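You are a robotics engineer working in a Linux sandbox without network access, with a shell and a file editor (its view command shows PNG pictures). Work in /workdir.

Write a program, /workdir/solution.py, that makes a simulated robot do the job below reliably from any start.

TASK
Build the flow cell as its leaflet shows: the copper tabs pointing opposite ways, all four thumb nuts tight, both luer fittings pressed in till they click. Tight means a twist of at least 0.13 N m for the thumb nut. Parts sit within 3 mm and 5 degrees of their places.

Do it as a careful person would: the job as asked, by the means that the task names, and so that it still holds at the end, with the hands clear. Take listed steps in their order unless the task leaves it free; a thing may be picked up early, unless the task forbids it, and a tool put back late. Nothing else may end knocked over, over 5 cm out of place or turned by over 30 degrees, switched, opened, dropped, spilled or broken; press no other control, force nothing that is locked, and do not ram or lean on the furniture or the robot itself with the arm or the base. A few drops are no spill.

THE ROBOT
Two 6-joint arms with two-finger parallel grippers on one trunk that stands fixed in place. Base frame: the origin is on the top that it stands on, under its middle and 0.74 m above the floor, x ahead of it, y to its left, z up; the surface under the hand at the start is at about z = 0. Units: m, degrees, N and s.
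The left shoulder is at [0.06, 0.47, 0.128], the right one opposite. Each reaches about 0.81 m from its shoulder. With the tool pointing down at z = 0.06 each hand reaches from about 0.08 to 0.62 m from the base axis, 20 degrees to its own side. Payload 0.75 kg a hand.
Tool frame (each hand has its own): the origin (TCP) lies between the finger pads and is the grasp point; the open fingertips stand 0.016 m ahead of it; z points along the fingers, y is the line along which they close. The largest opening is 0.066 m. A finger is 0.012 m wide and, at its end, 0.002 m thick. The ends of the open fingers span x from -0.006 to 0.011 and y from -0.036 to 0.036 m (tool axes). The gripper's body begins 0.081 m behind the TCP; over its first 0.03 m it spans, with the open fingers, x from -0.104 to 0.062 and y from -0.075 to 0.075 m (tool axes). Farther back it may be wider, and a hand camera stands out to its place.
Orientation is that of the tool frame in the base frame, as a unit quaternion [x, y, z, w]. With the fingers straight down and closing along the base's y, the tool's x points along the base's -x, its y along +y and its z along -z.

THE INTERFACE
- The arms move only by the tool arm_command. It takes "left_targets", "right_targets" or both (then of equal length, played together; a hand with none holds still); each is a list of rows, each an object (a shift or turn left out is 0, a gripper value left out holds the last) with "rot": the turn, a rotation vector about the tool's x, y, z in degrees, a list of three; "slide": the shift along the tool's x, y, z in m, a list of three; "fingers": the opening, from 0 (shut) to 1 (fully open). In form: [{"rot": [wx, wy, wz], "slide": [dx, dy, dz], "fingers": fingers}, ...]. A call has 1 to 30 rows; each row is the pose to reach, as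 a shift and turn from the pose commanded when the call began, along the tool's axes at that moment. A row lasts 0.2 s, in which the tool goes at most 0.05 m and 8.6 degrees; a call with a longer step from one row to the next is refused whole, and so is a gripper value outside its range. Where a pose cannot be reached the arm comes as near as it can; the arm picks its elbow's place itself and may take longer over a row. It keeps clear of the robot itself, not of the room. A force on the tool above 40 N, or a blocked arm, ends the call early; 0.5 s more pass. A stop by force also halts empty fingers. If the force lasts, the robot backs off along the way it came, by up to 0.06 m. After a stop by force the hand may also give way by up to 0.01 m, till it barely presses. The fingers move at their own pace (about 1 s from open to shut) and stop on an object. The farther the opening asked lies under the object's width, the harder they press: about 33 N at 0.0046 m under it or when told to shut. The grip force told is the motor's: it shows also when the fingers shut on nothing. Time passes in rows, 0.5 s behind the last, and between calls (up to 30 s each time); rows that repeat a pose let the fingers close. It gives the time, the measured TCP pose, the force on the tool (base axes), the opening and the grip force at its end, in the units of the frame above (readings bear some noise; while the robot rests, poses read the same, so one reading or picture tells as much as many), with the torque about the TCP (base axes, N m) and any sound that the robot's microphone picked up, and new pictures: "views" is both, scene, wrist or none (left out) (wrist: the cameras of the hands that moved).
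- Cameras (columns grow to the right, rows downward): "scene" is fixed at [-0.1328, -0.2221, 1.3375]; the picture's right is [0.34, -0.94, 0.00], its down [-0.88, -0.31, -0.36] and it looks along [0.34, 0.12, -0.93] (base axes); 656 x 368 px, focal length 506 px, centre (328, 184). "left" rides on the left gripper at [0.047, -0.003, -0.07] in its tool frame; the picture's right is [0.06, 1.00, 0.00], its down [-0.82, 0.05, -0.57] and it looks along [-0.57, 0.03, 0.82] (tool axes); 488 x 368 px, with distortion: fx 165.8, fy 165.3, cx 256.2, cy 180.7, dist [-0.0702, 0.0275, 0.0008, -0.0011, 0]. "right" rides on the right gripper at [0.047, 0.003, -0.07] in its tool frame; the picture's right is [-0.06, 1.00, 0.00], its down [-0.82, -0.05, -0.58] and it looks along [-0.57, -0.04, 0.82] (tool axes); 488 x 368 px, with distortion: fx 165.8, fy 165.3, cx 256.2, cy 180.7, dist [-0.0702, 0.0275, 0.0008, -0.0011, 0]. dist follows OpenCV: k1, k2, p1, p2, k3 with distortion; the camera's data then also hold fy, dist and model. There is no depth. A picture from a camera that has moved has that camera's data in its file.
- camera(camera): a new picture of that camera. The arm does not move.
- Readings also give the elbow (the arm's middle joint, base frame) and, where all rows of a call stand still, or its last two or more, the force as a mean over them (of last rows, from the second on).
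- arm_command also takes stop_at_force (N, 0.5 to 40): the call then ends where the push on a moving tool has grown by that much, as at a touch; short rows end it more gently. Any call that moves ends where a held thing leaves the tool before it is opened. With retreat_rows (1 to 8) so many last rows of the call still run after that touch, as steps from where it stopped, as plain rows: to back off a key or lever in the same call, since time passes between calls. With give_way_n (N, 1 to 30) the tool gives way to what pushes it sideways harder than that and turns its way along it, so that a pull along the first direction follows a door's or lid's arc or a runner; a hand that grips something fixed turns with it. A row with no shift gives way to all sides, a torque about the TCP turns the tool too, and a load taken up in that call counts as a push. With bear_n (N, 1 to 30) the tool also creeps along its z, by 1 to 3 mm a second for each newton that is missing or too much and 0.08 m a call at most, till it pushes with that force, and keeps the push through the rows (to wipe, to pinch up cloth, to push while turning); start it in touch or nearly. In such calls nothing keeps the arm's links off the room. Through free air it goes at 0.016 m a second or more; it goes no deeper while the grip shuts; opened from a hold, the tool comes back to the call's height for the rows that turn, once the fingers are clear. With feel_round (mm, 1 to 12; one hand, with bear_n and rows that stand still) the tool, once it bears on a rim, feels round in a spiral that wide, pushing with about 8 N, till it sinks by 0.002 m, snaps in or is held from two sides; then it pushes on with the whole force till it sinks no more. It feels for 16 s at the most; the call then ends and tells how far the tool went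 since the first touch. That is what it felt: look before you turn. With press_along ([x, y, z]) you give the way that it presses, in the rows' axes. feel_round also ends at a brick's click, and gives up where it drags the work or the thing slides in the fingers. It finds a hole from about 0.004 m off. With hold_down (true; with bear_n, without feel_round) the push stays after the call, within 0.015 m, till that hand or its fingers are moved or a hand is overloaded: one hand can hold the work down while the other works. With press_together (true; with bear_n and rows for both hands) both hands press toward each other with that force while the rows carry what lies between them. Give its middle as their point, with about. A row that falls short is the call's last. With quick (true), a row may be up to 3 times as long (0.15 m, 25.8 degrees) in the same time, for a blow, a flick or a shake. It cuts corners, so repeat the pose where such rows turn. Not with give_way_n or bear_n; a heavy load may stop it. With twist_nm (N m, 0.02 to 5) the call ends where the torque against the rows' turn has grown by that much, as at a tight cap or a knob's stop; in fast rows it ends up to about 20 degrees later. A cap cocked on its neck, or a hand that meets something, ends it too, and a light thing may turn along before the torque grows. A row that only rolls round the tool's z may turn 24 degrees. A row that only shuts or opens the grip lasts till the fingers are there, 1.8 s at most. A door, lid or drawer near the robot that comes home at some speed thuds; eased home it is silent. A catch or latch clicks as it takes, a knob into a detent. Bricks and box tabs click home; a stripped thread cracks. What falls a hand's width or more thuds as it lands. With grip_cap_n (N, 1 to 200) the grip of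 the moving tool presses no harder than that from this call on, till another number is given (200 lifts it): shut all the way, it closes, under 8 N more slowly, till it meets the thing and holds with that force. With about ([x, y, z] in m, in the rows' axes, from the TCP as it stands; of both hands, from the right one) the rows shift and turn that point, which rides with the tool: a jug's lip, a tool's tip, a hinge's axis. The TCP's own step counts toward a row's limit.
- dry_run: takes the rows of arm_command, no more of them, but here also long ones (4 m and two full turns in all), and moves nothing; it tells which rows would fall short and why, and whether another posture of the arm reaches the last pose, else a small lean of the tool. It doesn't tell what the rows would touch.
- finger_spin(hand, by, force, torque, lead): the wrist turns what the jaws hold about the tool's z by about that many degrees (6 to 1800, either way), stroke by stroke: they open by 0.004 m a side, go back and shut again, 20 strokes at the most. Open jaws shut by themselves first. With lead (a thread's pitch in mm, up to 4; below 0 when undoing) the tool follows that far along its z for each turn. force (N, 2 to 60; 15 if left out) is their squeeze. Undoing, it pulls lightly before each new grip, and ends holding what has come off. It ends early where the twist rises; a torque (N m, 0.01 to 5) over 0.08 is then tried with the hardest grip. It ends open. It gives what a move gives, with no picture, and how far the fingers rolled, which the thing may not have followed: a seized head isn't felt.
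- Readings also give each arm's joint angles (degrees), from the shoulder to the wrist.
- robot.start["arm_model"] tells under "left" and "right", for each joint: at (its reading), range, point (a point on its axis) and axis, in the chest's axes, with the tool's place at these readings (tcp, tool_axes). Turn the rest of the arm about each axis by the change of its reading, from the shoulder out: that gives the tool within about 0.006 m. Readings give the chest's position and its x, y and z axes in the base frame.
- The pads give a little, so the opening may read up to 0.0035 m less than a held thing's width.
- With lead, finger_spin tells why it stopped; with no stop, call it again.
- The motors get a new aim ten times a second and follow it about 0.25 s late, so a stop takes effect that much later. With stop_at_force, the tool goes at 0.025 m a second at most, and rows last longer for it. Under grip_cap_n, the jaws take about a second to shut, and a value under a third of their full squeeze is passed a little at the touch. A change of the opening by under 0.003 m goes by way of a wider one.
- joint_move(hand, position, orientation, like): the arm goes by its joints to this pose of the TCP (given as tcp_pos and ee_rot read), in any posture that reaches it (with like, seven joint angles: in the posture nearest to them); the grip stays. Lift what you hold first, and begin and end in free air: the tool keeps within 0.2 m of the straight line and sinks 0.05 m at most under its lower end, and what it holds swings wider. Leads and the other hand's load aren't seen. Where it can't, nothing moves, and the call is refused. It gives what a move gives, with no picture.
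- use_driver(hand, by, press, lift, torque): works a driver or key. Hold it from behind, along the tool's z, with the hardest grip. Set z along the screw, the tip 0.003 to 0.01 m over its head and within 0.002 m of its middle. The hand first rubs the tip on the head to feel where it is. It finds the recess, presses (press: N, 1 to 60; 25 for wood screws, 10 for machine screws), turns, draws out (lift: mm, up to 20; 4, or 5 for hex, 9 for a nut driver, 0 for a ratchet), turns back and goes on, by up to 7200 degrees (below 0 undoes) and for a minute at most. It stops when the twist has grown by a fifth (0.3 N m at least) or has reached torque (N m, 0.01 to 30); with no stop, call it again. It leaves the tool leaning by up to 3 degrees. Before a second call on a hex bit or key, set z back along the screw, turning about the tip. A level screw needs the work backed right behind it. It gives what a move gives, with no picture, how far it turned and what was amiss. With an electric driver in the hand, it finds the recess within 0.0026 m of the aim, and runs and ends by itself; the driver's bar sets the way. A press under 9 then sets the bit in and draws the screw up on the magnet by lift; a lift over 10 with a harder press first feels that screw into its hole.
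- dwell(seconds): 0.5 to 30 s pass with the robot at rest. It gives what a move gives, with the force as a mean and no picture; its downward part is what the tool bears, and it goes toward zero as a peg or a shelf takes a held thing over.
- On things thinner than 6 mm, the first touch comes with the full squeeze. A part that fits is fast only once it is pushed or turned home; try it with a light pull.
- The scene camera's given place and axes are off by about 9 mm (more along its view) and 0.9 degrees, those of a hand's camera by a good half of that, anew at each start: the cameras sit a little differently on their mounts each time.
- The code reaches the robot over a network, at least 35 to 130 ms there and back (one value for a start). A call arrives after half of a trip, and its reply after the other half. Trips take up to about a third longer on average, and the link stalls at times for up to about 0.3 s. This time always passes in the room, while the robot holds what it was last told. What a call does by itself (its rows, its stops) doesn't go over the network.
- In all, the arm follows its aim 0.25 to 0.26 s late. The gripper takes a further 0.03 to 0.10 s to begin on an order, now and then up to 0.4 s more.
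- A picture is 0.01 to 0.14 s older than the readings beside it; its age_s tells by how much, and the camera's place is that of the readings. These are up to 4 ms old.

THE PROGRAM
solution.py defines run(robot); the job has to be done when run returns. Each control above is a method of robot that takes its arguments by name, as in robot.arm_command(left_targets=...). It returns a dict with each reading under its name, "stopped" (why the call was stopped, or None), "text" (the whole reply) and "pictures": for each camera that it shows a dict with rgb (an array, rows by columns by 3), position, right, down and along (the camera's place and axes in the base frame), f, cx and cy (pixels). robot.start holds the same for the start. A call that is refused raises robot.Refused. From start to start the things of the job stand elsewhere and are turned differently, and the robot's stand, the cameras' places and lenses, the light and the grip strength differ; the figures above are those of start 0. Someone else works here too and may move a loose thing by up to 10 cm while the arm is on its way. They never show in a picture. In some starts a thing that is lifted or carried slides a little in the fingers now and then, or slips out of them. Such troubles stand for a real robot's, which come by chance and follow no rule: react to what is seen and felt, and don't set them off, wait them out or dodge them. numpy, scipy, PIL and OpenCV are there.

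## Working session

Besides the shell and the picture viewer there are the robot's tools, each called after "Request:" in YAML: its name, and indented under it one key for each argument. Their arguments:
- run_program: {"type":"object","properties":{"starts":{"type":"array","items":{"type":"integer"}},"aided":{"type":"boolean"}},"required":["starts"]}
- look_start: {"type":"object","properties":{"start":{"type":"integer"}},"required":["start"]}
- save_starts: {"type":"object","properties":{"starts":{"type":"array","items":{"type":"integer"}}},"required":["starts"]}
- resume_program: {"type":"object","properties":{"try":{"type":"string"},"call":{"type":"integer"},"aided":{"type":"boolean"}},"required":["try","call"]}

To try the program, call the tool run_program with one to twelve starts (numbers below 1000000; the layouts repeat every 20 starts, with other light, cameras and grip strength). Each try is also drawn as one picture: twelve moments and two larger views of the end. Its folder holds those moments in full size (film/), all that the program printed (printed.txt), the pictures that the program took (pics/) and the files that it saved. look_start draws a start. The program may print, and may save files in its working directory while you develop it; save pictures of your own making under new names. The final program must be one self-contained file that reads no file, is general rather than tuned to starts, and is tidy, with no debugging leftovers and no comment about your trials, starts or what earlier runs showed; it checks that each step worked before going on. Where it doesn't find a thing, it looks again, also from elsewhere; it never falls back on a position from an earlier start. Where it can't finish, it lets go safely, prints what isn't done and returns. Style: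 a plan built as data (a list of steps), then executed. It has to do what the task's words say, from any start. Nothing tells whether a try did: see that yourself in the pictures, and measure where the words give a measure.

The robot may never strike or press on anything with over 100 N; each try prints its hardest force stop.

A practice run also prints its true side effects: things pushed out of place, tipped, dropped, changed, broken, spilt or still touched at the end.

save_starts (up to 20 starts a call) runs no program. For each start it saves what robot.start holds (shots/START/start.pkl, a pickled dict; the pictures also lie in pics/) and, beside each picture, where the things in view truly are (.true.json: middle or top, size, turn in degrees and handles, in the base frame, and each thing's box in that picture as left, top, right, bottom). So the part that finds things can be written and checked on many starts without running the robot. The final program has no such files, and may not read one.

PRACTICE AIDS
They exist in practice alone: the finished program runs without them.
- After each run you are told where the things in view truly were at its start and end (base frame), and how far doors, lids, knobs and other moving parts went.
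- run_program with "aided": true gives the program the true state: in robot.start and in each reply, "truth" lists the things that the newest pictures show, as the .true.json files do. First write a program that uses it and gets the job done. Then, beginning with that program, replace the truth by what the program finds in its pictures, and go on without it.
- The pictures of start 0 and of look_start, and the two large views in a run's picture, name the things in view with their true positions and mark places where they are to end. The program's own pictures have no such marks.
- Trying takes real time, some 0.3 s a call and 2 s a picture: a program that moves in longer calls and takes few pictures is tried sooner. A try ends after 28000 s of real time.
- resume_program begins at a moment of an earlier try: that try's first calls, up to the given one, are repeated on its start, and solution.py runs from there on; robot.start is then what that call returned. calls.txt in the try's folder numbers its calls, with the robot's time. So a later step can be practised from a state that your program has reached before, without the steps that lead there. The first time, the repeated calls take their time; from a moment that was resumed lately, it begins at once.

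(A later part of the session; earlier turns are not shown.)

```bash
cd /workdir && cat src/a_head.py src/b_shapes.py
```

```text
"""Builds the flow cell of the leaflet with two soft arms, guided by their hand cameras.

Lengths are in metres and poses are 4 x 4 matrices in the base frame. The frame of a
part lies in the middle of its underside, with x along its long side.
"""
from dataclasses import dataclass, field

import cv2
import numpy as np
from scipy.spatial.transform import Rotation

MM = 0.001


class Trouble(Exception):
    """A step did not work out as it should."""


# ---------------------------------------------------------------- geometry

def frame(position=(0, 0, 0), rotation=None):
    pose = np.eye(4)
    pose[:3, 3] = position
    if rotation is not None:
        pose[:3, :3] = rotation
    return pose


def twist(step):
    """The pose given by a shift and a rotation vector."""
    return frame(step[:3], cv2.Rodrigues(np.array(step[3:], float))[0])


def untwist(pose):
    return np.r_[pose[:3, 3], Rotation.from_matrix(pose[:3, :3]).as_rotvec()]


def level(position, yaw=0.0):
    """An upright pose, turned by yaw degrees."""
    return twist([*position, 0, 0, np.radians(yaw)])


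def pointing_down(position, yaw=0.0, tilt=0.0):
    """A tool pose; with tilt, the fingers point forward and the camera comes lower."""
    return level(position, yaw) @ twist([0, 0, 0, 0, np.radians(180 - tilt), 0])


def inverse(pose):
    return frame(-pose[:3, :3].T @ pose[:3, 3], pose[:3, :3].T)


def apply(pose, points):
    return np.asarray(points) @ pose[:3, :3].T + pose[:3, 3]


def raised(pose, height):
    return frame((0, 0, height)) @ pose


def heading(pose):
    """The yaw of a part or of the tool in degrees, read off its y axis."""
    return np.degrees(np.arctan2(-pose[0, 1], pose[1, 1]))


def lean(pose):
    """The angle between a pose's z axis and the vertical, in degrees."""
    return np.degrees(np.arccos(np.clip(pose[2, 2], -1, 1)))


def wrap(angle, period=360):
    return (angle + period / 2) % period - period / 2


def apart(a, b):
    """The distance between two poses along the table."""
    return np.hypot(*(a[:2, 3] - b[:2, 3]))


def between(a, b, share):
    return a @ twist(untwist(inverse(a) @ b) * share)


def unit(vectors):
    return vectors / (np.linalg.norm(vectors, axis=-1, keepdims=True) + 1e-12)


# ---------------------------------------------------------------- the parts' shapes

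PLATE = np.array([45, 29]) * MM
WINDOW = np.array([22, 14]) * MM
FELT = np.array([21.5, 13.5]) * MM
SLAB = np.array([61.7, 45.8]) * MM
SLAB_TOP, FLOOR_TOP, ROD_TOP = 10 * MM, 20 * MM, 78 * MM
RODS = np.array([(36, 21), (-36, -21), (36, -21), (-36, 21)]) * MM
PORTS = np.array([(13, 0), (-13, 0)]) * MM
REST_HEIGHT = 15 * MM
NUT_RADIUS = 10.2 * MM
LUER_RADIUS, LUER_STEM, LUER_SHOULDER = 6 * MM, 8 * MM, 24 * MM
HEIGHT = {"copper": 2 * MM, "graphite": 5 * MM, "gasket": 2 * MM, "frame": 8 * MM,
          "membrane": 2 * MM, "end plate": 10 * MM, "felt": 7 * MM, "nut": 16 * MM,
          "luer": 31 * MM}
PLATES = ("copper", "graphite", "gasket", "frame", "membrane", "end plate")


def segment(a, b, count, weight=1.0):
    """Edge samples along a line: rows of point, tangent and weight."""
    a, b = np.array(a, float), np.array(b, float)
    share = (np.arange(count)[:, None] + 0.5) / count
    return np.c_[a + share * (b - a), np.tile(unit(b - a), (count, 1)), np.full(count, weight)]


def circle(middle, z, radius, count, weight=1.0):
    angle = np.arange(count) * 2 * np.pi / count
    c, s = np.cos(angle), np.sin(angle)
    return np.c_[middle[0] + radius * c, middle[1] + radius * s, np.full(count, z),
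                 -s, c, 0 * c, np.full(count, weight)]


def rectangle(half, z, weight=1.0, x=0.0):
    corners = np.array([(1, -1), (1, 1), (-1, 1), (-1, -1), (1, -1)]) * half + (x, 0)
    sides = []
    for a, b in zip(corners, corners[1:]):
        trim = 2.5 * MM * unit(b - a)
        count = int(np.linalg.norm(b - a) / (3 * MM))
        sides.append(segment((*(a + trim), z), (*(b - trim), z), count, weight))
    return np.vstack(sides)


def block(half, bottom, top, eye):
    """The edges of a block that show from the eye; a wall seen edge-on blurs its rim."""
    rim = rectangle(half, top)
    sight = eye - rim[:, :3]
    facing = sight[:, 0] * rim[:, 4] - sight[:, 1] * rim[:, 3]
    wall = (top - bottom) * facing / (sight ** 2).sum(1)
    rim[(wall > 0.003) & (wall < 0.018), 6] = 0.15
    return np.vstack([rim, rectangle(half, bottom, 0.2)[wall >= 0.018]])


def barrel(middle, radius, bottom, top, eye, count, weight=1.0):
    """The two outlines of an upright cylinder's wall."""
    sight = eye[:2] - middle
    near = min(radius / (np.linalg.norm(sight) + 1e-9), 1.0)
    toward = unit(sight)
    across = np.array([-toward[1], toward[0]]) * np.sqrt(1 - near ** 2)
    feet = [middle + radius * (near * toward + side * across) for side in (1, -1)]
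    weight *= np.linalg.norm(sight) > max(1.5 * radius, 0.2 * abs(eye[2] - top))
    return np.vstack([segment((*foot, bottom), (*foot, top), count, weight) for foot in feet])


def near_arc(radius, z, eye, count, weight=1.0):
    """The part of a cylinder's rim that lies toward the eye."""
    rim = circle((0, 0), z, radius, count, weight)
    sight = unit(eye - rim[:, :3])
    return rim[(sight[:, :2] * rim[:, :2]).sum(1) > 0.15 * radius]


def top_face(kind):
    """The edges on the upper side of a flat part or a nut."""
    z = HEIGHT[kind]
    if kind == "nut":
        return np.vstack([circle((0, 0), z, NUT_RADIUS, 36), circle((0, 0), z, 2.6 * MM, 14)])
    if kind == "felt":
        return rectangle(FELT, z)
    return np.vstack([rectangle(PLATE, z), markings(kind)])


def markings(kind):
    """The holes, the window and the tab of a plate."""
    z = HEIGHT[kind]
    edges = [circle(rod, z, 3 * MM, 12) for rod in RODS]
    if kind in ("gasket", "frame"):
        edges.append(rectangle(WINDOW, z))
    elif kind != "membrane":
        edges += [circle(port, z, 1.9 * MM, 8) for port in PORTS]
    if kind == "copper":
        tab = rectangle(np.array([10, 8]) * MM, z, x=55 * MM)
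        edges += [tab[tab[:, 0] > 46 * MM], circle((57.5 * MM, 0), z, 2 * MM, 8)]
    return np.vstack(edges)


def hidden(points, eye, pose, half):
    """Which points a box hides from the eye."""
    local = inverse(pose)
    start = apply(local, points)
    way = apply(local, eye) - start
    way[np.abs(way) < 1e-9] = 1e-9
    ends = np.stack([(-half - start) / way, (half - start) / way])
    enter, leave = ends.min(0).max(1), ends.max(0).min(1)
    return (enter < leave) & (leave > 0) & (enter < 1)


def solid(half, bottom, top, middle=(0, 0)):
    """A box as its pose and half sizes."""
    return frame((*middle, (bottom + top) / 2)), np.r_[half, (top - bottom) / 2]


def unhidden(edges, eye, boxes):
    for pose, half in boxes:
        edges = edges[~hidden(edges[:, :3], eye, pose, half)]
    return edges


@dataclass(eq=False)
class Part:
    kind: str
    pose: np.ndarray

    def faces(self):
        """Flat outlines by which to search for the part."""
        return [top_face(self.kind)]

    def edges(self, eye):
        """The edges that show from an eye point, both in the part's frame."""
        top = HEIGHT[self.kind]
        if self.kind == "nut":
            return np.vstack([top_face("nut"), near_arc(NUT_RADIUS, 4 * MM, eye, 36, 0.2),
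                              barrel(np.zeros(2), NUT_RADIUS, 5 * MM, top, eye, 4, 0.5)])
        if self.kind == "luer":
            shoulder = circle((0, 0), LUER_SHOULDER, LUER_RADIUS, 24)
            barb = [solid(np.full(2, 2.6 * MM), LUER_SHOULDER, top)]
            return np.vstack([unhidden(shoulder, eye, barb), circle((0, 0), top, 2 * MM, 10, 0.5),
                              near_arc(LUER_RADIUS, LUER_STEM, eye, 24),
                              barrel(np.zeros(2), LUER_RADIUS, LUER_STEM, LUER_SHOULDER, eye, 8)])
        if self.kind == "felt":
            return block(FELT, 0, top, eye)
        edges = block(PLATE, 0, top, eye)
        if self.kind == "copper":
            edges = edges[(edges[:, 0] < 44 * MM) | (np.abs(edges[:, 1]) > 9 * MM)]
        return np.vstack([edges, markings(self.kind)])

    def boxes(self):
        """Boxes that hold the part, in its frame."""
        round_ones = {"nut": np.full(2, NUT_RADIUS), "luer": np.full(2, LUER_RADIUS), "felt": FELT}
        top = HEIGHT[self.kind]
        boxes = [solid(round_ones.get(self.kind, PLATE) + 1 * MM, 0, top)]
        if self.kind == "copper":
            boxes.append(solid(np.array([11, 9]) * MM, 0, top, (55 * MM, 0)))
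        return boxes


@dataclass(eq=False)
class Cell(Part):
    """The base with all that has been fitted on it; their poses are in the base's frame."""
    fitted: list = field(default_factory=list)

    def plates(self):
        return [part for part in self.fitted if part.kind in PLATES]

    def top(self):
        return FLOOR_TOP + sum(HEIGHT[plate.kind] for plate in self.plates())

    def faces(self):
        return [rectangle(SLAB, SLAB_TOP), rectangle(PLATE, self.top())]

    def rods(self):
        return [solid(np.full(2, 3 * MM), self.top(), ROD_TOP, rod) for rod in RODS]

    def boxes(self):
        return [solid(SLAB, 0, SLAB_TOP), solid(PLATE, SLAB_TOP, self.top()), *self.rods(),
                *self.fittings()]

    def fittings(self):
        """Boxes round what stands out of the stack: tabs, nuts and luers."""
        return [(part.pose @ pose, half) for part in self.fitted
                for pose, half in part.boxes()[part.kind in (*PLATES, "felt"):]]

    def edges(self, eye):
        top = self.top()
        stack = solid(PLATE + 1.5 * MM, SLAB_TOP, top)
        slab = unhidden(block(SLAB, 0, SLAB_TOP, eye), eye, [stack])
        face = block(PLATE, SLAB_TOP, top, eye)
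        if self.plates():
            face[:, 6] *= 0.25
        edges = unhidden(np.vstack([slab, face]), eye, self.rods() + self.fittings())
        if top < ROD_TOP - 20 * MM:
            rods = [barrel(rod, 2.5 * MM, top + 3 * MM, ROD_TOP - 5 * MM, eye,
                           int((ROD_TOP - top) / (6 * MM)), 0.7) for rod in RODS]
            edges = np.vstack([edges, *rods])
        return edges


FINGERTIP = 16 * MM
FULL_OPENING = 66 * MM


def finger_edges(opening):
    """The fingers' outlines in the tool frame, each with the finger on its right-hand side."""
    lines = [((-2.71, 0.34, 12.3), (-18.72, 4.79, -31.7), 30), ((7.7, 0, 16), (-0.3, 0, 16), 6),
             ((12.9, 11.53, -6.7), (9.22, 2.96, 12.3), 20)]
    edges = []
    for side in (1, -1):
        for a, b, count in lines:
            ends = (np.array([a, b]) * MM + (0, opening / 2, 0)) * (1, side, 1)
            edges.append(segment(*ends[::side], count))
    return np.vstack(edges)


def finger_outlines(opening):
    outline = np.array([(-30, 7, -58), (-18.7, 4.3, -31.7), (-2.2, -0.7, 16.5), (9.2, -0.7, 17),
                        (14, 12, -6.7), (26, 26, -25), (33, 70, -40), (0, 90, -65)]) * MM
    return [(outline + (0, opening / 2, 0)) * (1, side, 1) for side in (1, -1)]
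```

```bash
cd /workdir && cat src/c_view.py
```

```text
# ---------------------------------------------------------------- pictures

@dataclass
class Fit:
    """Where a shape lies before a camera, and how well the picture bears that out."""
    pose: np.ndarray
    information: np.ndarray
    support: float
    shown: float


class View:
    """One picture with its lens, and what stands in the way in it."""

    def __init__(self, picture):
        self.rgb = np.asarray(picture["rgb"])[..., :3]
        self.image = cv2.GaussianBlur(self.rgb.astype(np.float32), (0, 0), 0.6)
        axes = np.column_stack([picture["right"], picture["down"], picture["along"]])
        self.pose = frame(picture["position"], Rotation.from_matrix(axes).as_matrix())
        self.focal = np.array([picture["f"], picture.get("fy", picture["f"])])
        self.centre = np.array([picture["cx"], picture["cy"]])
        self.lens = np.array(picture.get("dist", np.zeros(5)), float)
        self.clear = np.zeros(self.rgb.shape[:2], np.float32)
        self.clear[3:-3, 3:-3] = 1
        self.covers = []

    def pixels(self, points):
        """Projects points that are given in the camera's frame."""
        depth = np.maximum(points[..., 2], 0.1 * np.abs(points[..., :2]).max(-1) + 1e-4)
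        x, y = points[..., 0] / depth, points[..., 1] / depth
        k1, k2, p1, p2, k3 = self.lens
        r = x * x + y * y
        gain = 1 + r * (k1 + r * (k2 + r * k3))
        bent = [x * gain + 2 * p1 * x * y + p2 * (r + 2 * x * x),
                y * gain + 2 * p2 * x * y + p1 * (r + 2 * y * y)]
        return np.stack(bent, -1) * self.focal + self.centre

    @staticmethod
    def lookup(image, pixels, how=cv2.INTER_LINEAR):
        pixels = np.clip(pixels, -100, 2000).astype(np.float32)
        return cv2.remap(image, pixels[..., 0], pixels[..., 1], how)

    def block_out(self, outline):
        """Marks a polygon, given in the camera's frame, as hiding what is behind it."""
        rim = np.vstack([np.linspace(a, b, 6) for a, b in zip(outline, np.roll(outline, -1, 0))])
        cv2.fillPoly(self.clear, [np.clip(self.pixels(rim), -3000, 3000).astype(np.int32)], 0)

    def shows(self, points):
        """Which of the points, in the camera's frame, are in plain sight."""
        flat = points.reshape(-1, 3)
        seen = self.lookup(self.clear, self.pixels(points)).ravel() > 0.99
        for pose, half in self.covers:
            seen &= ~hidden(flat, np.zeros(3), pose, half)
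        return seen.reshape(points.shape[:-1])

    def trace(self, pose, edges, reach, polarity=0):
        """Looks across each edge sample for the picture's edge: its place, normal and clarity."""
        pixels = self.pixels(apply(pose, edges[:, :3]))
        along = unit(self.pixels(apply(pose, edges[:, :3] + 1e-4 * edges[:, 3:6])) - pixels)
        normal = np.c_[along[:, 1], -along[:, 0]]
        steps = np.arange(-reach - 1, reach + 1.01, 0.5)
        profile = self.lookup(self.image, pixels[:, None] + steps[:, None] * normal[:, None],
                              cv2.INTER_CUBIC)
        change = profile[:, 2:] - profile[:, :-2]
        grey = change.mean(2)
        slope = np.sqrt(grey ** 2 + 4 * change.var(2)) * (grey * polarity >= 0)
        peak = (slope[:, 1:-1] >= slope[:, :-2]) & (slope[:, 1:-1] > slope[:, 2:])
        merit = peak * np.sqrt(slope[:, 1:-1]) * np.exp(-0.5 * (steps[2:-2] / reach) ** 2)
        rows, best = np.arange(len(edges)), merit.argmax(1) + 1
        before, at, after = (slope[rows, best + i] for i in (-1, 0, 1))
        shift = np.clip(0.25 * (before - after) / np.minimum(before - 2 * at + after, -1e-6), -1, 1)
        contrast = at / (profile[rows, best + 1].mean(1) + 40)
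        clarity = np.clip((contrast - 0.015) / 0.035, 0, 1) * peak.any(1)
        return pixels + (steps[best + 1] + shift)[:, None] * normal, normal, clarity

    def fit(self, pose, shape, spread, reaches=(5, 4, 3, 2, 1.5), polarity=0):
        """Lays a shape's edges on the picture's, from a first pose with the covariance spread."""
        first, prior = pose, np.linalg.inv(spread)
        nudges = [twist(step) for step in np.eye(6) * 1e-5]
        for reach in reaches:
            edges = shape(inverse(pose)[:3, 3])
            edges = edges[self.shows(apply(pose, edges[None, :, :3]))[0] & (edges[:, 6] > 0)]
            if len(edges) < 8:
                return Fit(first, np.zeros((6, 6)), 0.0, 0.0)
            found, normal, clarity = self.trace(pose, edges, reach, polarity)
            for width in (0.6, 0.35, 0.35):
                poses = [pose] + [pose @ nudge for nudge in nudges]
                pixels = self.pixels(np.stack([apply(each, edges[:, :3]) for each in poses]))
                misses = ((pixels - found) * normal).sum(2)
                miss, slope = misses[0], (misses[1:] - misses[0]).T / 1e-5
                weight = edges[:, 6] * clarity / (1 + (miss / (width * reach)) ** 2) ** 2
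                weight /= 0.2 + 0.004 * weight.sum()
                information = slope.T @ (slope * weight[:, None])
                pull = slope.T @ (weight * miss) + prior @ untwist(inverse(first) @ pose)
                pose = pose @ twist(-np.linalg.solve(information + prior, pull))
        support = np.average(clarity * (np.abs(miss) < 0.9), weights=edges[:, 6])
        return Fit(pose, information, support, edges[:, 6].sum())

    def from_above(self, ground, z, span, grain):
        """The picture laid on a square of the plane z of a frame, and where it is clear."""
        line = np.arange(-round(span / grain), round(span / grain) + 1) * grain
        x, y = np.meshgrid(line, line)
        points = apply(inverse(self.pose) @ ground, np.dstack([x, y, np.full_like(x, z)]))
        return self.lookup(self.image, self.pixels(points)), self.shows(points)

    def match(self, faces, ground, span, yaws, grain=1.5 * MM, count=4):
        """The poses near ground at which flat outlines best match, as (score, pose)."""
        margin = int(max(np.hypot(face[:, 0], face[:, 1]).max() for face in faces) / grain) + 2
        size = round(span / grain)
        layers = []
        for face in faces:
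            image, clear = self.from_above(ground, face[0, 2], (size + margin) * grain, grain)
            clear = cv2.erode(clear.astype(np.float32), np.ones((3, 3)))
            layers.append((face, edge_directions(image) * clear[..., None], clear))
        whole = sum(len(face) for face in faces)
        scores = []
        for yaw in yaws:
            total = seen = 0
            for face, directions, clear in layers:
                turn = level((0, 0, 0), yaw)
                column, row = (np.round(apply(turn, face[:, :3])[:, :2] / grain).astype(int) + margin).T
                x, y = apply(turn, face[:, 3:6])[:, :2].T
                stencil = np.zeros((2 * margin + 1, 2 * margin + 1, 3), np.float32)
                np.add.at(stencil, (row, column), np.c_[y * y - x * x, -2 * x * y, x * x + y * y])
                total = total + cv2.matchTemplate(directions, stencil[..., :2].copy(), cv2.TM_CCORR)
                seen = seen + cv2.matchTemplate(clear, stencil[..., 2].copy(), cv2.TM_CCORR)
            scores.append(total / np.maximum(0.75 * seen + 0.25 * whole, 0.5 * whole))
        scores, found = np.array(scores), []
        for _ in range(count):
            turn, row, column = np.unravel_index(scores.argmax(), scores.shape)
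            place = ((column - size) * grain, (row - size) * grain, 0)
            found.append((scores[turn, row, column], ground @ level(place, yaws[turn])))
            alike = np.abs(wrap(np.array(yaws) - yaws[turn])) < 20
            scores[alike, max(row - 3, 0):row + 4, max(column - 3, 0):column + 4] = -1
        return found


def edge_directions(image):
    """For each pixel the doubled angle of the edge there, as a vector of length up to one."""
    grey = image.mean(2, keepdims=True)
    image = (grey + 2 * (image - grey)) / (cv2.blur(grey, (3, 3))[..., None] + 40)
    gx, gy = cv2.Sobel(image, -1, 1, 0) / 8, cv2.Sobel(image, -1, 0, 1) / 8
    xx, yy, xy = (gx * gx).mean(2), (gy * gy).mean(2), (gx * gy).mean(2)
    return cv2.GaussianBlur(np.dstack([xx - yy, 2 * xy]) / (xx + yy + 0.0008)[..., None], (0, 0), 0.7)


def spread_of(shifts, turns):
    """A covariance of poses from standard deviations in mm and degrees."""
    shifts, turns = np.broadcast_to(shifts, 3), np.broadcast_to(turns, 3)
    return np.diag(np.r_[shifts * MM, np.radians(turns)] ** 2)
```

```bash
cd /workdir && cat src/d_arm.py
```

```text
# ---------------------------------------------------------------- arms

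LIVE_JOINTS = [0, 1, 3, 4, 5, 6]
UPPER_ARM, FOREARM, HAND, ELBOW_KINK = 0.306, 0.300, 0.200, np.radians(11.3)
LONGEST_REACH = 0.599
FRICTION = np.radians([0.3, 0.55, 0.42, 0.15, 0.1, 0.33])
STIFFNESS = np.array([43.0, 265.0, 227.0, 10.0, 37.0, 10.0])
CARRY_HEIGHT = 0.135


class Chain:
    """The kinematics of one arm."""

    def __init__(self, model, chest):
        self.rest = np.radians(model["at"])[LIVE_JOINTS]
        self.limits = np.radians(model["range"])[LIVE_JOINTS]
        self.points = np.array(model["point"])[LIVE_JOINTS] + chest
        self.axes = unit(np.array(model["axis"])[LIVE_JOINTS])
        axes = Rotation.from_matrix(np.array(model["tool_axes"]).T).as_matrix()
        self.tool = frame(model["tcp"] + chest, axes)
        self.shoulder = self.points[1]

    def forward(self, joints):
        """The tool's pose and its Jacobian."""
        pose, axes, points = np.eye(4), [], []
        for axis, point, angle in zip(self.axes, self.points, joints - self.rest):
            axes.append(pose[:3, :3] @ axis)
            points.append(apply(pose, point))
            turn = cv2.Rodrigues(axis * angle)[0]
            pose = pose @ frame(point - turn @ point, turn)
        pose = pose @ self.tool
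        return pose, np.vstack([np.cross(axes, pose[:3, 3] - points).T, np.transpose(axes)])

    def solve(self, pose, joints=None):
        """The joint angles for a pose, starting from the given ones."""
        joints = self.guess(pose) if joints is None else joints
        for _ in range(15):
            here, jacobian = self.forward(joints)
            turn = Rotation.from_matrix(pose[:3, :3] @ here[:3, :3].T).as_rotvec()
            miss = np.r_[pose[:3, 3] - here[:3, 3], turn]
            if np.abs(miss).max() < 1e-5:
                break
            step = np.linalg.solve(jacobian.T @ jacobian + 1e-6 * np.eye(6), jacobian.T @ miss)
            joints = joints + step / max(1.0, np.abs(step).max() / 0.4)
        return joints

    def wrist(self, pose):
        """From the shoulder to the wrist."""
        return pose[:3, 3] - HAND * pose[:3, 2] - self.shoulder

    def bearing(self, pose):
        x, y, _ = self.wrist(pose)
        return np.degrees(np.arctan2(y, x))

    def guess(self, pose):
        wrist = self.wrist(pose)
        span = np.clip(np.linalg.norm(wrist), 0.1, LONGEST_REACH)
        spread = np.arccos(span / (UPPER_ARM + FOREARM))
        slope = np.arctan2(np.hypot(*wrist[:2]), wrist[2])
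        sense, bearing = self.axes[0, 2], self.bearing(pose)
        return np.array([sense * np.radians(bearing), slope - spread - ELBOW_KINK,
                         2 * spread + ELBOW_KINK, 0, np.pi - slope - spread,
                         sense * np.radians(wrap(bearing - heading(pose)))])

    def within_reach(self, pose):
        """The pose, shifted along the table into the ring that the arm can work in."""
        wrist = self.wrist(pose)
        farthest = np.sqrt(max(LONGEST_REACH ** 2 - wrist[2] ** 2, 0.04))
        radius = np.hypot(*wrist[:2])
        shift = (np.clip(radius, 0.14, farthest) - radius) * unit(wrist[:2])
        return frame((*shift, 0)) @ pose

    def strain(self, pose):
        """Zero for a comfortable pose, one and more at the ends of reach or of a joint's range."""
        stretch = (np.linalg.norm(self.wrist(pose)) - 0.55) / (LONGEST_REACH - 0.55)
        if stretch >= 1:
            return stretch
        joints = self.solve(pose)
        room = np.minimum(joints - self.limits[:, 0], self.limits[:, 1] - joints).min()
        return max(0.0, stretch, (25 - np.degrees(room)) / 15, (30 - np.degrees(joints[4])) / 15,
                   (0.19 - np.hypot(*self.wrist(pose)[:2])) / 0.05)


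class Arm:
    """One arm and its camera.

    The motors read the joints wrongly by steady offsets and the camera sits off its stated
    place. Both errors are learnt from what the camera sees (a Kalman filter), so that all
    poses given to and taken from this class are true ones.
    """

    def __init__(self, robot, side):
        self.robot, self.side = robot, side
        start = robot.start
        self.chain = Chain(start["arm_model"][side], np.array(start["chest position"]))
        self.offsets, self.sag, self.sense = np.zeros(6), np.zeros(6), np.zeros(6)
        self.take(start)
        self.aim = self.read
        self.mount = inverse(self.read) @ View(start["pictures"][side]).pose
        self.doubt = np.zeros((18, 18))
        self.doubt[:6, :6] = np.diag(np.radians([0.8, 0.6, 0.8, 2, 2, 3.5]) ** 2)
        self.doubt[6:12, 6:12] = spread_of(5, 0.4)
        self.subject, self.seen_from = None, self.joints
        self.load, self.hold = None, None

    # ---- state

    def take(self, reply):
        side = self.side
        turn = Rotation.from_quat(reply[side + "_ee_rot"]).as_matrix()
        self.read = frame(reply[side + "_tcp_pos"], turn)
        self.joints = self.chain.solve(self.read, np.radians(reply[side + "_joint angles"])[LIVE_JOINTS])
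        self.opening = reply[side + "_grip_width"]
        self.reply = reply

    @property
    def pose(self):
        return self.chain.forward(self.joints + self.offsets)[0]

    def joints_for(self, pose, near=None):
        near = self.joints if near is None else near
        return self.chain.solve(pose, near + self.offsets) - self.offsets

    def aim_for(self, joints, sense):
        """The command under which joints that move the given ways get to these angles."""
        return self.chain.forward(joints + self.sag + sense * FRICTION)[0]

    # ---- motion

    def call(self, control, **arguments):
        """Runs a control after which the commanded pose is known only roughly."""
        self.take(getattr(self.robot, control)(**arguments))
        self.sense = np.zeros(6)
        self.aim = self.aim_for(self.joints, self.sense)
        return self.reply

    def send(self, aims, opening=None, **options):
        """Plays commanded poses, a row each."""
        for first in range(0, len(aims), 20):
            rows = []
            for aim in aims[first:first + 20]:
                step = untwist(inverse(self.aim) @ aim)
                rows.append({"slide": step[:3].tolist(), "rot": np.degrees(step[3:]).tolist()})
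                if opening is not None:
                    rows[-1]["fingers"] = float(np.clip(opening / FULL_OPENING, 0, 1))
            self.call("arm_command", **{self.side + "_targets": rows}, **options)
            if self.reply["stopped"]:
                return False
            self.aim = aim
        return True

    def follow(self, poses, opening=None, free=True, **options):
        """Goes through true poses, leading each joint by its friction."""
        path = [self.joints]
        for pose in poses:
            path.append(self.joints_for(pose, path[-1]))
        sense, aims = self.sense, [self.aim]
        for before, joints in zip(path, path[1:]):
            moving = np.abs(path[-1] - path[0]) + np.abs(joints - before) > np.radians(0.15)
            sense = np.where(moving & (joints != before), np.sign(joints - before), sense)
            aims += in_rows(aims[-1], self.aim_for(joints, sense))
        done = self.send(aims[1:] + aims[-1:], opening, **options)
        if done:
            self.sense = sense
            if free:
                gain = 0.5 * (np.abs(path[-1] - path[max(len(path) - 4, 0)]) > np.radians(1))
                self.sag = self.sag + gain * (path[-1] - self.joints)
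        return done

    def glide(self, goal, step=0.02, **options):
        """A straight move."""
        here = self.pose
        way = untwist(inverse(here) @ goal)
        count = int(max(np.linalg.norm(way[:3]) / step, np.linalg.norm(way[3:]) / 0.12)) + 1
        shares = np.arange(1, count + 1) / count
        return self.follow([self.chain.within_reach(between(here, goal, s)) for s in shares], **options)

    def travel(self, goal, opening=None):
        """Goes up to carrying height, across and down, turning the way the wrist allows."""
        chain, here = self.chain, self.pose
        goal = chain.within_reach(goal)
        height = max(CARRY_HEIGHT, min(here[2, 3], goal[2, 3]))
        first, last = (raised(end, max(height - end[2, 3], 0)) for end in (here, goal))
        yaws = [chain.bearing(end) + wrap(heading(end) - chain.bearing(end)) for end in (first, last)]
        leans = [level((0, 0, 0), -yaw) @ frame(rotation=end[:3, :3])
                 for yaw, end in zip(yaws, (first, last))]
        turn = abs(yaws[1] - yaws[0]) + abs(lean(first) - lean(last))
        count = int(max(np.linalg.norm(last[:3, 3] - first[:3, 3]) / 0.035, turn / 7)) + 1
        poses = climb(here, first)
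        for share in np.arange(1, count + 1) / count:
            place = first[:3, 3] + share * (last[:3, 3] - first[:3, 3])
            poses.append(level(place, yaws[0] + share * (yaws[1] - yaws[0])) @ between(*leans, share))
        poses += poses[-1:] + climb(last, goal)
        return self.follow([chain.within_reach(pose) for pose in poses], opening)

    def settle(self, goal, tolerance=0.7 * MM, tries=8):
        """Comes to rest at a pose with a run-up from above, over again till it is close enough.

        The joints stick, so they cannot creep there; but a run-up ends much the same each time.
        """
        joints = self.joints_for(goal)
        rise = self.joints_for(raised(goal, 0.01), joints) - joints
        side = np.where(np.abs(rise) > np.radians(0.25), np.sign(rise), -self.sense + (self.sense == 0))
        run_up = rise + side * np.maximum(np.radians(0.6) - np.abs(rise), 0)
        for attempt in range(tries):
            aims = [self.aim]
            for share, sense in ((1, side), (1, side), (0.66, -side), (0.33, -side), (0, -side), (0, -side)):
                aims += in_rows(aims[-1], self.aim_for(joints + share * run_up, sense))
            if not self.send(aims[1:]):
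                return False
            self.sense = -side
            self.sag = self.sag + (joints - self.joints) * max(0.8 / (1 + attempt), 0.3)
            miss = self.pose[:3, 3] - goal[:3, 3]
            if np.hypot(*miss[:2]) < tolerance and abs(miss[2]) < 2 * tolerance:
                return True
        return False

    def fingers(self, opening, **options):
        sense = self.sense
        self.send([self.aim] * 3, opening, **options)
        self.sense = sense

    # ---- sight

    def look(self):
        """A picture from the hand, with the fingers and the load marked as being in the way."""
        reply = self.robot.camera(camera=self.side)
        if self.side + "_tcp_pos" in reply:
            self.take(reply)
        view = View(reply["pictures"][self.side])
        view.pose = self.pose @ self.mount
        for outline in finger_outlines(self.opening):
            view.block_out(apply(inverse(self.mount), outline))
        return view

    def find_mount(self, views):
        """Learns where the camera sits from the fingers in its pictures: (view, opening) pairs."""
        view, opening = views[0]
        edges = finger_edges(opening)[::2]
        line = np.arange(-18, 18.1, 1.5) * MM
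        shifts = np.stack(np.meshgrid(line, line, line), -1).reshape(-1, 3)
        points = apply(inverse(self.mount), edges[:, :3]) - shifts[:, None]
        pixels = view.pixels(points)
        along = unit(view.pixels(points + 1e-4 * edges[:, 3:6] @ self.mount[:3, :3]) - pixels)
        aside = 3 * np.stack([-along[..., 1], along[..., 0]], -1)
        light = cv2.GaussianBlur(np.log(view.image.max(2) + 10), (0, 0), 1.2)
        inside, outside = view.lookup(light, pixels - aside), view.lookup(light, pixels + aside)
        contrast = np.clip(outside - inside, -0.7, 0.7).mean(1) - inside.mean(1)
        tool = inverse(self.mount @ frame(shifts[contrast.argmax()]))
        spread, support = spread_of(3, 0.3), []
        for view, opening in views:
            fit = view.fit(tool, lambda eye: finger_edges(opening), spread, polarity=-1)
            support.append(fit.support)
            if fit.support > 0.6:
                tool, spread = fit.pose, np.linalg.inv(np.linalg.inv(spread) + fit.information)
        if max(support) <= 0.6:
            return False
        self.mount = inverse(tool)
        self.doubt[6:12, 6:12] = spread_of(0.4, 0.3)
        return True

    def expect(self, part, spread):
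        """Begins to watch a part whose pose is known with the covariance spread."""
        self.subject = part
        self.doubt[12:, :] = self.doubt[:, 12:] = 0
        self.doubt[12:, 12:] = spread

    def sensitivity(self, pose):
        """How a part's pose before the camera changes with each quantity that is learnt."""
        tool, jacobian = self.chain.forward(self.joints + self.offsets)
        camera = tool @ self.mount
        axes = np.c_[jacobian[3:], np.zeros((3, 3)), camera[:3, :3]]
        shifts = np.c_[jacobian[:3], camera[:3, :3], np.zeros((3, 3))]
        pivots = np.array([tool[:3, 3]] * 6 + [camera[:3, 3]] * 6)
        shifts = shifts + np.cross(axes.T, pose[:3, 3] - pivots).T
        back = pose[:3, :3].T
        return np.c_[-np.vstack([back @ shifts, back @ axes]), np.eye(6)]

    def drift(self):
        """Lets the offsets grow less certain with the way that the joints have gone."""
        way = np.abs(self.joints - self.seen_from)
        way = np.minimum(way + 0.2 * way.sum(), 1.0)
        self.doubt[:6, :6] += np.diag((np.radians(0.02) + 0.003 * way) ** 2)
        self.seen_from = self.joints

    def examine(self, view, part, pose, reaches=(5, 4, 3, 2, 1.5)):
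        """Fits the watched part, taken to be near a pose, to a picture."""
        slope = self.sensitivity(pose)
        return view.fit(inverse(view.pose) @ pose, part.edges, slope @ self.doubt @ slope.T, reaches)

    def learn(self, view, part, pose, fit):
        """Updates the calibration and the watched part's pose from a fit that began at pose."""
        slope = self.sensitivity(pose)
        spread = slope @ self.doubt @ slope.T
        gain = self.doubt @ slope.T @ np.linalg.inv(spread)
        change = gain @ untwist(inverse(pose) @ view.pose @ fit.pose)
        left = np.linalg.inv(np.linalg.inv(spread) + fit.information)
        self.doubt = self.doubt - gain @ (spread - left) @ gain.T
        self.offsets = self.offsets + change[:6]
        self.mount = self.mount @ twist(change[6:12])
        view.pose = self.pose @ self.mount
        part.pose = view.pose @ fit.pose


def in_rows(start, goal):
    """Splits a commanded step into rows that are short enough."""
    way = untwist(inverse(start) @ goal)
    count = int(max(np.linalg.norm(way[:3]) / 0.047, np.degrees(np.linalg.norm(way[3:])) / 8.2)) + 1
    return [between(start, goal, (i + 1) / count) for i in range(count)]


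def climb(start, goal):
    count = int(np.ceil(abs(goal[2, 3] - start[2, 3]) / 0.025))
    return [between(start, goal, (i + 1) / count) for i in range(count)]
```

```bash
cd /workdir && cat dev/rec.py dev/util.py dev/mont.py; ls . dev runs; cat shots/0/pics/000_scene.true.json | head -80
```

```text
# ---- dev only
import pickle, sys, time
np.set_printoptions(precision=1, suppress=True, linewidth=200)
LOG = open("trace.txt", "w")
DRAW = []
def log(*a): print(*a, file=LOG, flush=True)
def show(T):
    x = untwist(T); return np.r_[x[:3] * 1000, np.degrees(x[3:])].round(1)
class Recorder:
    def __init__(s, robot):
        s.robot, s.start, s.Refused, s.calls = robot, robot.start, robot.Refused, []
        s.file = open("log.pkl", "wb"); s.n = 0
        s.dump("start", {}, robot.start)
    def dump(s, name, kw, r):
        r = dict(r)
        if r.get("pictures"):
            r["pictures"] = {c: {**p, "rgb": cv2.imencode(".png", np.asarray(p["rgb"]))[1].tobytes()} for c, p in r["pictures"].items()}
        pickle.dump((name, kw, r), s.file); s.file.flush()
    def __getattr__(s, name):
        def f(**kw):
            r = getattr(s.robot, name)(**kw); s.n += 1; s.dump(name, kw, r); s.last = r
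            extra = [l for l in r["text"].split("\n") if not l.startswith(("left_", "right_", "chest", "clock", "pictures", "left joints", "right joints"))]
            if r.get("stopped") or extra: log("   #", s.n, name, r.get("stopped"), "|".join(extra)[:400])
            return r
        return f
KIND = {"copper collector": "copper", "graphite electrode": "graphite", "flow frame": "frame", "membrane plate": "membrane", "carbon felt block": "felt", "thumb nut": "nut", "cell base": "cell"}
def truth_parts(r):
    out = []
    tr = r["truth"]
    for t in (tr["things"] if isinstance(tr, dict) else tr):
        k = KIND.get(t["name"], t["name"]); T = level((*t["centre"][:2], t["foot_top_z"][0]), t["yaw"])
        if k == "copper": T = T @ frame((-0.01, 0, 0))
        out.append(Cell(k, T) if k == "cell" else Part(k, T))
    return out
import pickle,cv2,numpy as np,os,sys
def load(run):
    out=[]
    with open(f'/workdir/runs/{run}/log.pkl','rb') as f:
        while True:
            try: n,kw,r=pickle.load(f)
            except EOFError: break
            out.append((n,kw,r))
    return out
def dec(r):
    if r.get('pictures'):
        r=dict(r); r['pictures']={c:{**p,'rgb':cv2.imdecode(np.frombuffer(p['rgb'],'u1'),1) if isinstance(p['rgb'],bytes) else p['rgb']} for c,p in r['pictures'].items()}
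    return r
def src(*names):
    import glob,types
    m=types.ModuleType('sol'); sys.modules['sol']=m
    code=''.join(open(f).read() for f in sorted(glob.glob('/workdir/src/*.py')))+''.join(open('/workdir/dev/'+n).read() for n in names)
    open('/workdir/tmp/sol.py','w').write(code); exec(compile(code,'/workdir/tmp/sol.py','exec'),m.__dict__); return m
def draw(v,items,S=500,pad=12,gamma=1,box=None):
    U=[v.pixels(E[:,:3]@T[:3,:3].T+T[:3,3]) for T,E in items]
    if box is None:
        A=np.vstack(U); x0,y0=np.maximum(A.min(0)-pad,0).astype(int); x1,y1=(A.max(0)+pad).astype(int)
    else: x0,y0,x1,y1=box
    c=v.rgb[y0:y1,x0:x1]
    if c.size==0: c=v.rgb; x0=y0=0
    c=((c/255.)**gamma*255).astype('u1'); S=S/max(c.shape[:2])
    im=cv2.resize(c,None,fx=S,fy=S,interpolation=cv2.INTER_CUBIC)
    for k,uv in enumerate(U):
        for u in np.clip(uv,-999,999): cv2.circle(im,tuple(np.round(((u-(x0,y0)+.5)*S-.5)*16).astype(int).tolist()),12,[(0,255,0),(0,0,255),(255,0,255),(0,255,255)][k%4],-1,cv2.LINE_AA,4)
    return im
def label(im,t): im=np.ascontiguousarray(im); cv2.putText(im,t,(3,13),0,.45,(255,255,0),1,cv2.LINE_AA); return im
def sheet(ims,out='/workdir/tmp/a.png',cols=3):
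    h=max(i.shape[0] for i in ims);w=max(i.shape[1] for i in ims); M=np.zeros((h*((len(ims)+cols-1)//cols),w*min(cols,len(ims)),3),'u1')
    for k,i in enumerate(ims): M[(k//cols)*h:(k//cols)*h+i.shape[0],(k%cols)*w:(k%cols)*w+i.shape[1]]=i
    cv2.imwrite(out,M[...,::-1])
import sys,glob
from PIL import Image,ImageDraw
def mont(files,out,cols=3,scale=1.3,crop=None):
    ims=[Image.open(f).convert('RGB') for f in files]
    if crop: ims=[i.crop(crop) for i in ims]
    w=int(max(i.size[0] for i in ims)*scale);h=int(max(i.size[1] for i in ims)*scale)
    M=Image.new('RGB',(w*cols,h*((len(ims)+cols-1)//cols)))
    for k,(i,f) in enumerate(zip(ims,files)):
        i=i.resize((int(i.size[0]*scale),int(i.size[1]*scale)),Image.BICUBIC)
        ImageDraw.Draw(i).text((3,3),f.split('/')[-1],fill=(0,255,0))
        M.paste(i,((k%cols)*w,(k//cols)*h))
    M.save(out)
if __name__=='__main__':
    mont(sys.argv[4:],sys.argv[1],int(sys.argv[2]),float(sys.argv[3]))
.:
dev
pics
runs
shots
solution.py
src
start0
tmp

dev:
kin0.py
m1.py
m2.py
m3.py
m4.py
m5.py
m6.py
m7.py
m8.py
mont.py
rec.py
t1.py
util.py
vis0.py
xarm.py
xbase.py
xlib.py

runs:
002_start1
003_start0
004_start0
005_start1
005_start2
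005_start5
005_start8
006_start6
007_start3
007_start6
{"time_s": 0.0, "things": [{"name": "cell base", "centre": [0.305, -0.03, 0.041], "size": [0.124, 0.092, 0.082], "yaw": -90.0, "tilt": 0, "foot_top_z": [0.0, 0.082], "box": [289, 177, 343, 221]}, {"name": "copper collector", "centre": [0.229, 0.242, 0.016], "size": [0.11, 0.058, 0.002], "yaw": 97.0, "tilt": 0, "foot_top_z": [0.015, 0.017], "box": [194, 179, 235, 204]}, {"name": "graphite electrode", "centre": [0.14, -0.186, 0.018], "size": [0.09, 0.058, 0.005], "yaw": -84.0, "tilt": 0, "foot_top_z": [0.015, 0.02], "box": [331, 259, 370, 288]}, {"name": "gasket", "centre": [0.335, 0.119, 0.016], "size": [0.09, 0.058, 0.002], "yaw": -83.0, "tilt": 0, "foot_top_z": [0.015, 0.017], "box": [251, 159, 287, 184]}, {"name": "flow frame", "centre": [0.245, 0.108, 0.019], "size": [0.09, 0.058, 0.008], "yaw": -83.0, "tilt": 0, "foot_top_z": [0.015, 0.023], "box": [242, 187, 279, 214]}, {"name": "membrane plate", "centre": [0.153, -0.31, 0.016], "size": [0.09, 0.058, 0.002], "yaw": -84.0, "tilt": 0, "foot_top_z": [0.015, 0.017], "box": [379, 270, 417, 300]}, {"name": "flow frame", "centre": [0.23, -0.177, 0.019], "size": [0.09, 0.058, 0.008], "yaw": -84.0, "tilt": 0, "foot_top_z": [0.015, 0.023], "box": [339, 226, 377, 255]}, {"name": "gasket", "centre": [0.409, 0.254, 0.016], "size": [0.09, 0.058, 0.002], "yaw": -83.0, "tilt": 0, "foot_top_z": [0.015, 0.017], "box": [218, 122, 253, 146]}, {"name": "graphite electrode", "centre": [0.424, 0.13, 0.018], "size": [0.09, 0.058, 0.005], "yaw": -83.0, "tilt": 0, "foot_top_z": [0.015, 0.02], "box": [260, 131, 295, 155]}, {"name": "copper collector", "centre": [0.244, -0.311, 0.016], "size": [0.11, 0.058, 0.002], "yaw": -84.0, "tilt": 0, "foot_top_z": [0.015, 0.017], "box": [386, 237, 429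, 266]}, {"name": "end plate", "centre": [0.32, 0.243, 0.02], "size": [0.09, 0.058, 0.01], "yaw": -83.0, "tilt": 0, "foot_top_z": [0.015, 0.025], "box": [208, 149, 245, 175]}, {"name": "carbon felt block", "centre": [0.319, -0.167, 0.019], "size": [0.043, 0.027, 0.007], "yaw": -84.0, "tilt": 0, "foot_top_z": [0.015, 0.022], "box": [357, 202, 374, 215]}, {"name": "thumb nut", "centre": [0.418, -0.017, 0.008], "size": [0.021, 0.021, 0.016], "yaw": -139.0, "tilt": 0, "foot_top_z": [0.0, 0.016], "box": [322, 157, 329, 165]}, {"name": "thumb nut", "centre": [0.168, -0.009, 0.008], "size": [0.021, 0.021, 0.016], "yaw": -121.0, "tilt": 0, "foot_top_z": [0.0, 0.016], "box": [287, 237, 295, 246]}, {"name": "thumb nut", "centre": [0.409, -0.242, 0.008], "size": [0.021, 0.021, 0.016], "yaw": 90.0, "tilt": 0, "foot_top_z": [0.0, 0.016]}, {"name": "thumb nut", "centre": [0.221, 0.003, 0.008], "size": [0.021, 0.021, 0.016], "yaw": 112.0, "tilt": 0, "foot_top_z": [0.0, 0.016], "box": [290, 218, 298, 226]}]}
```

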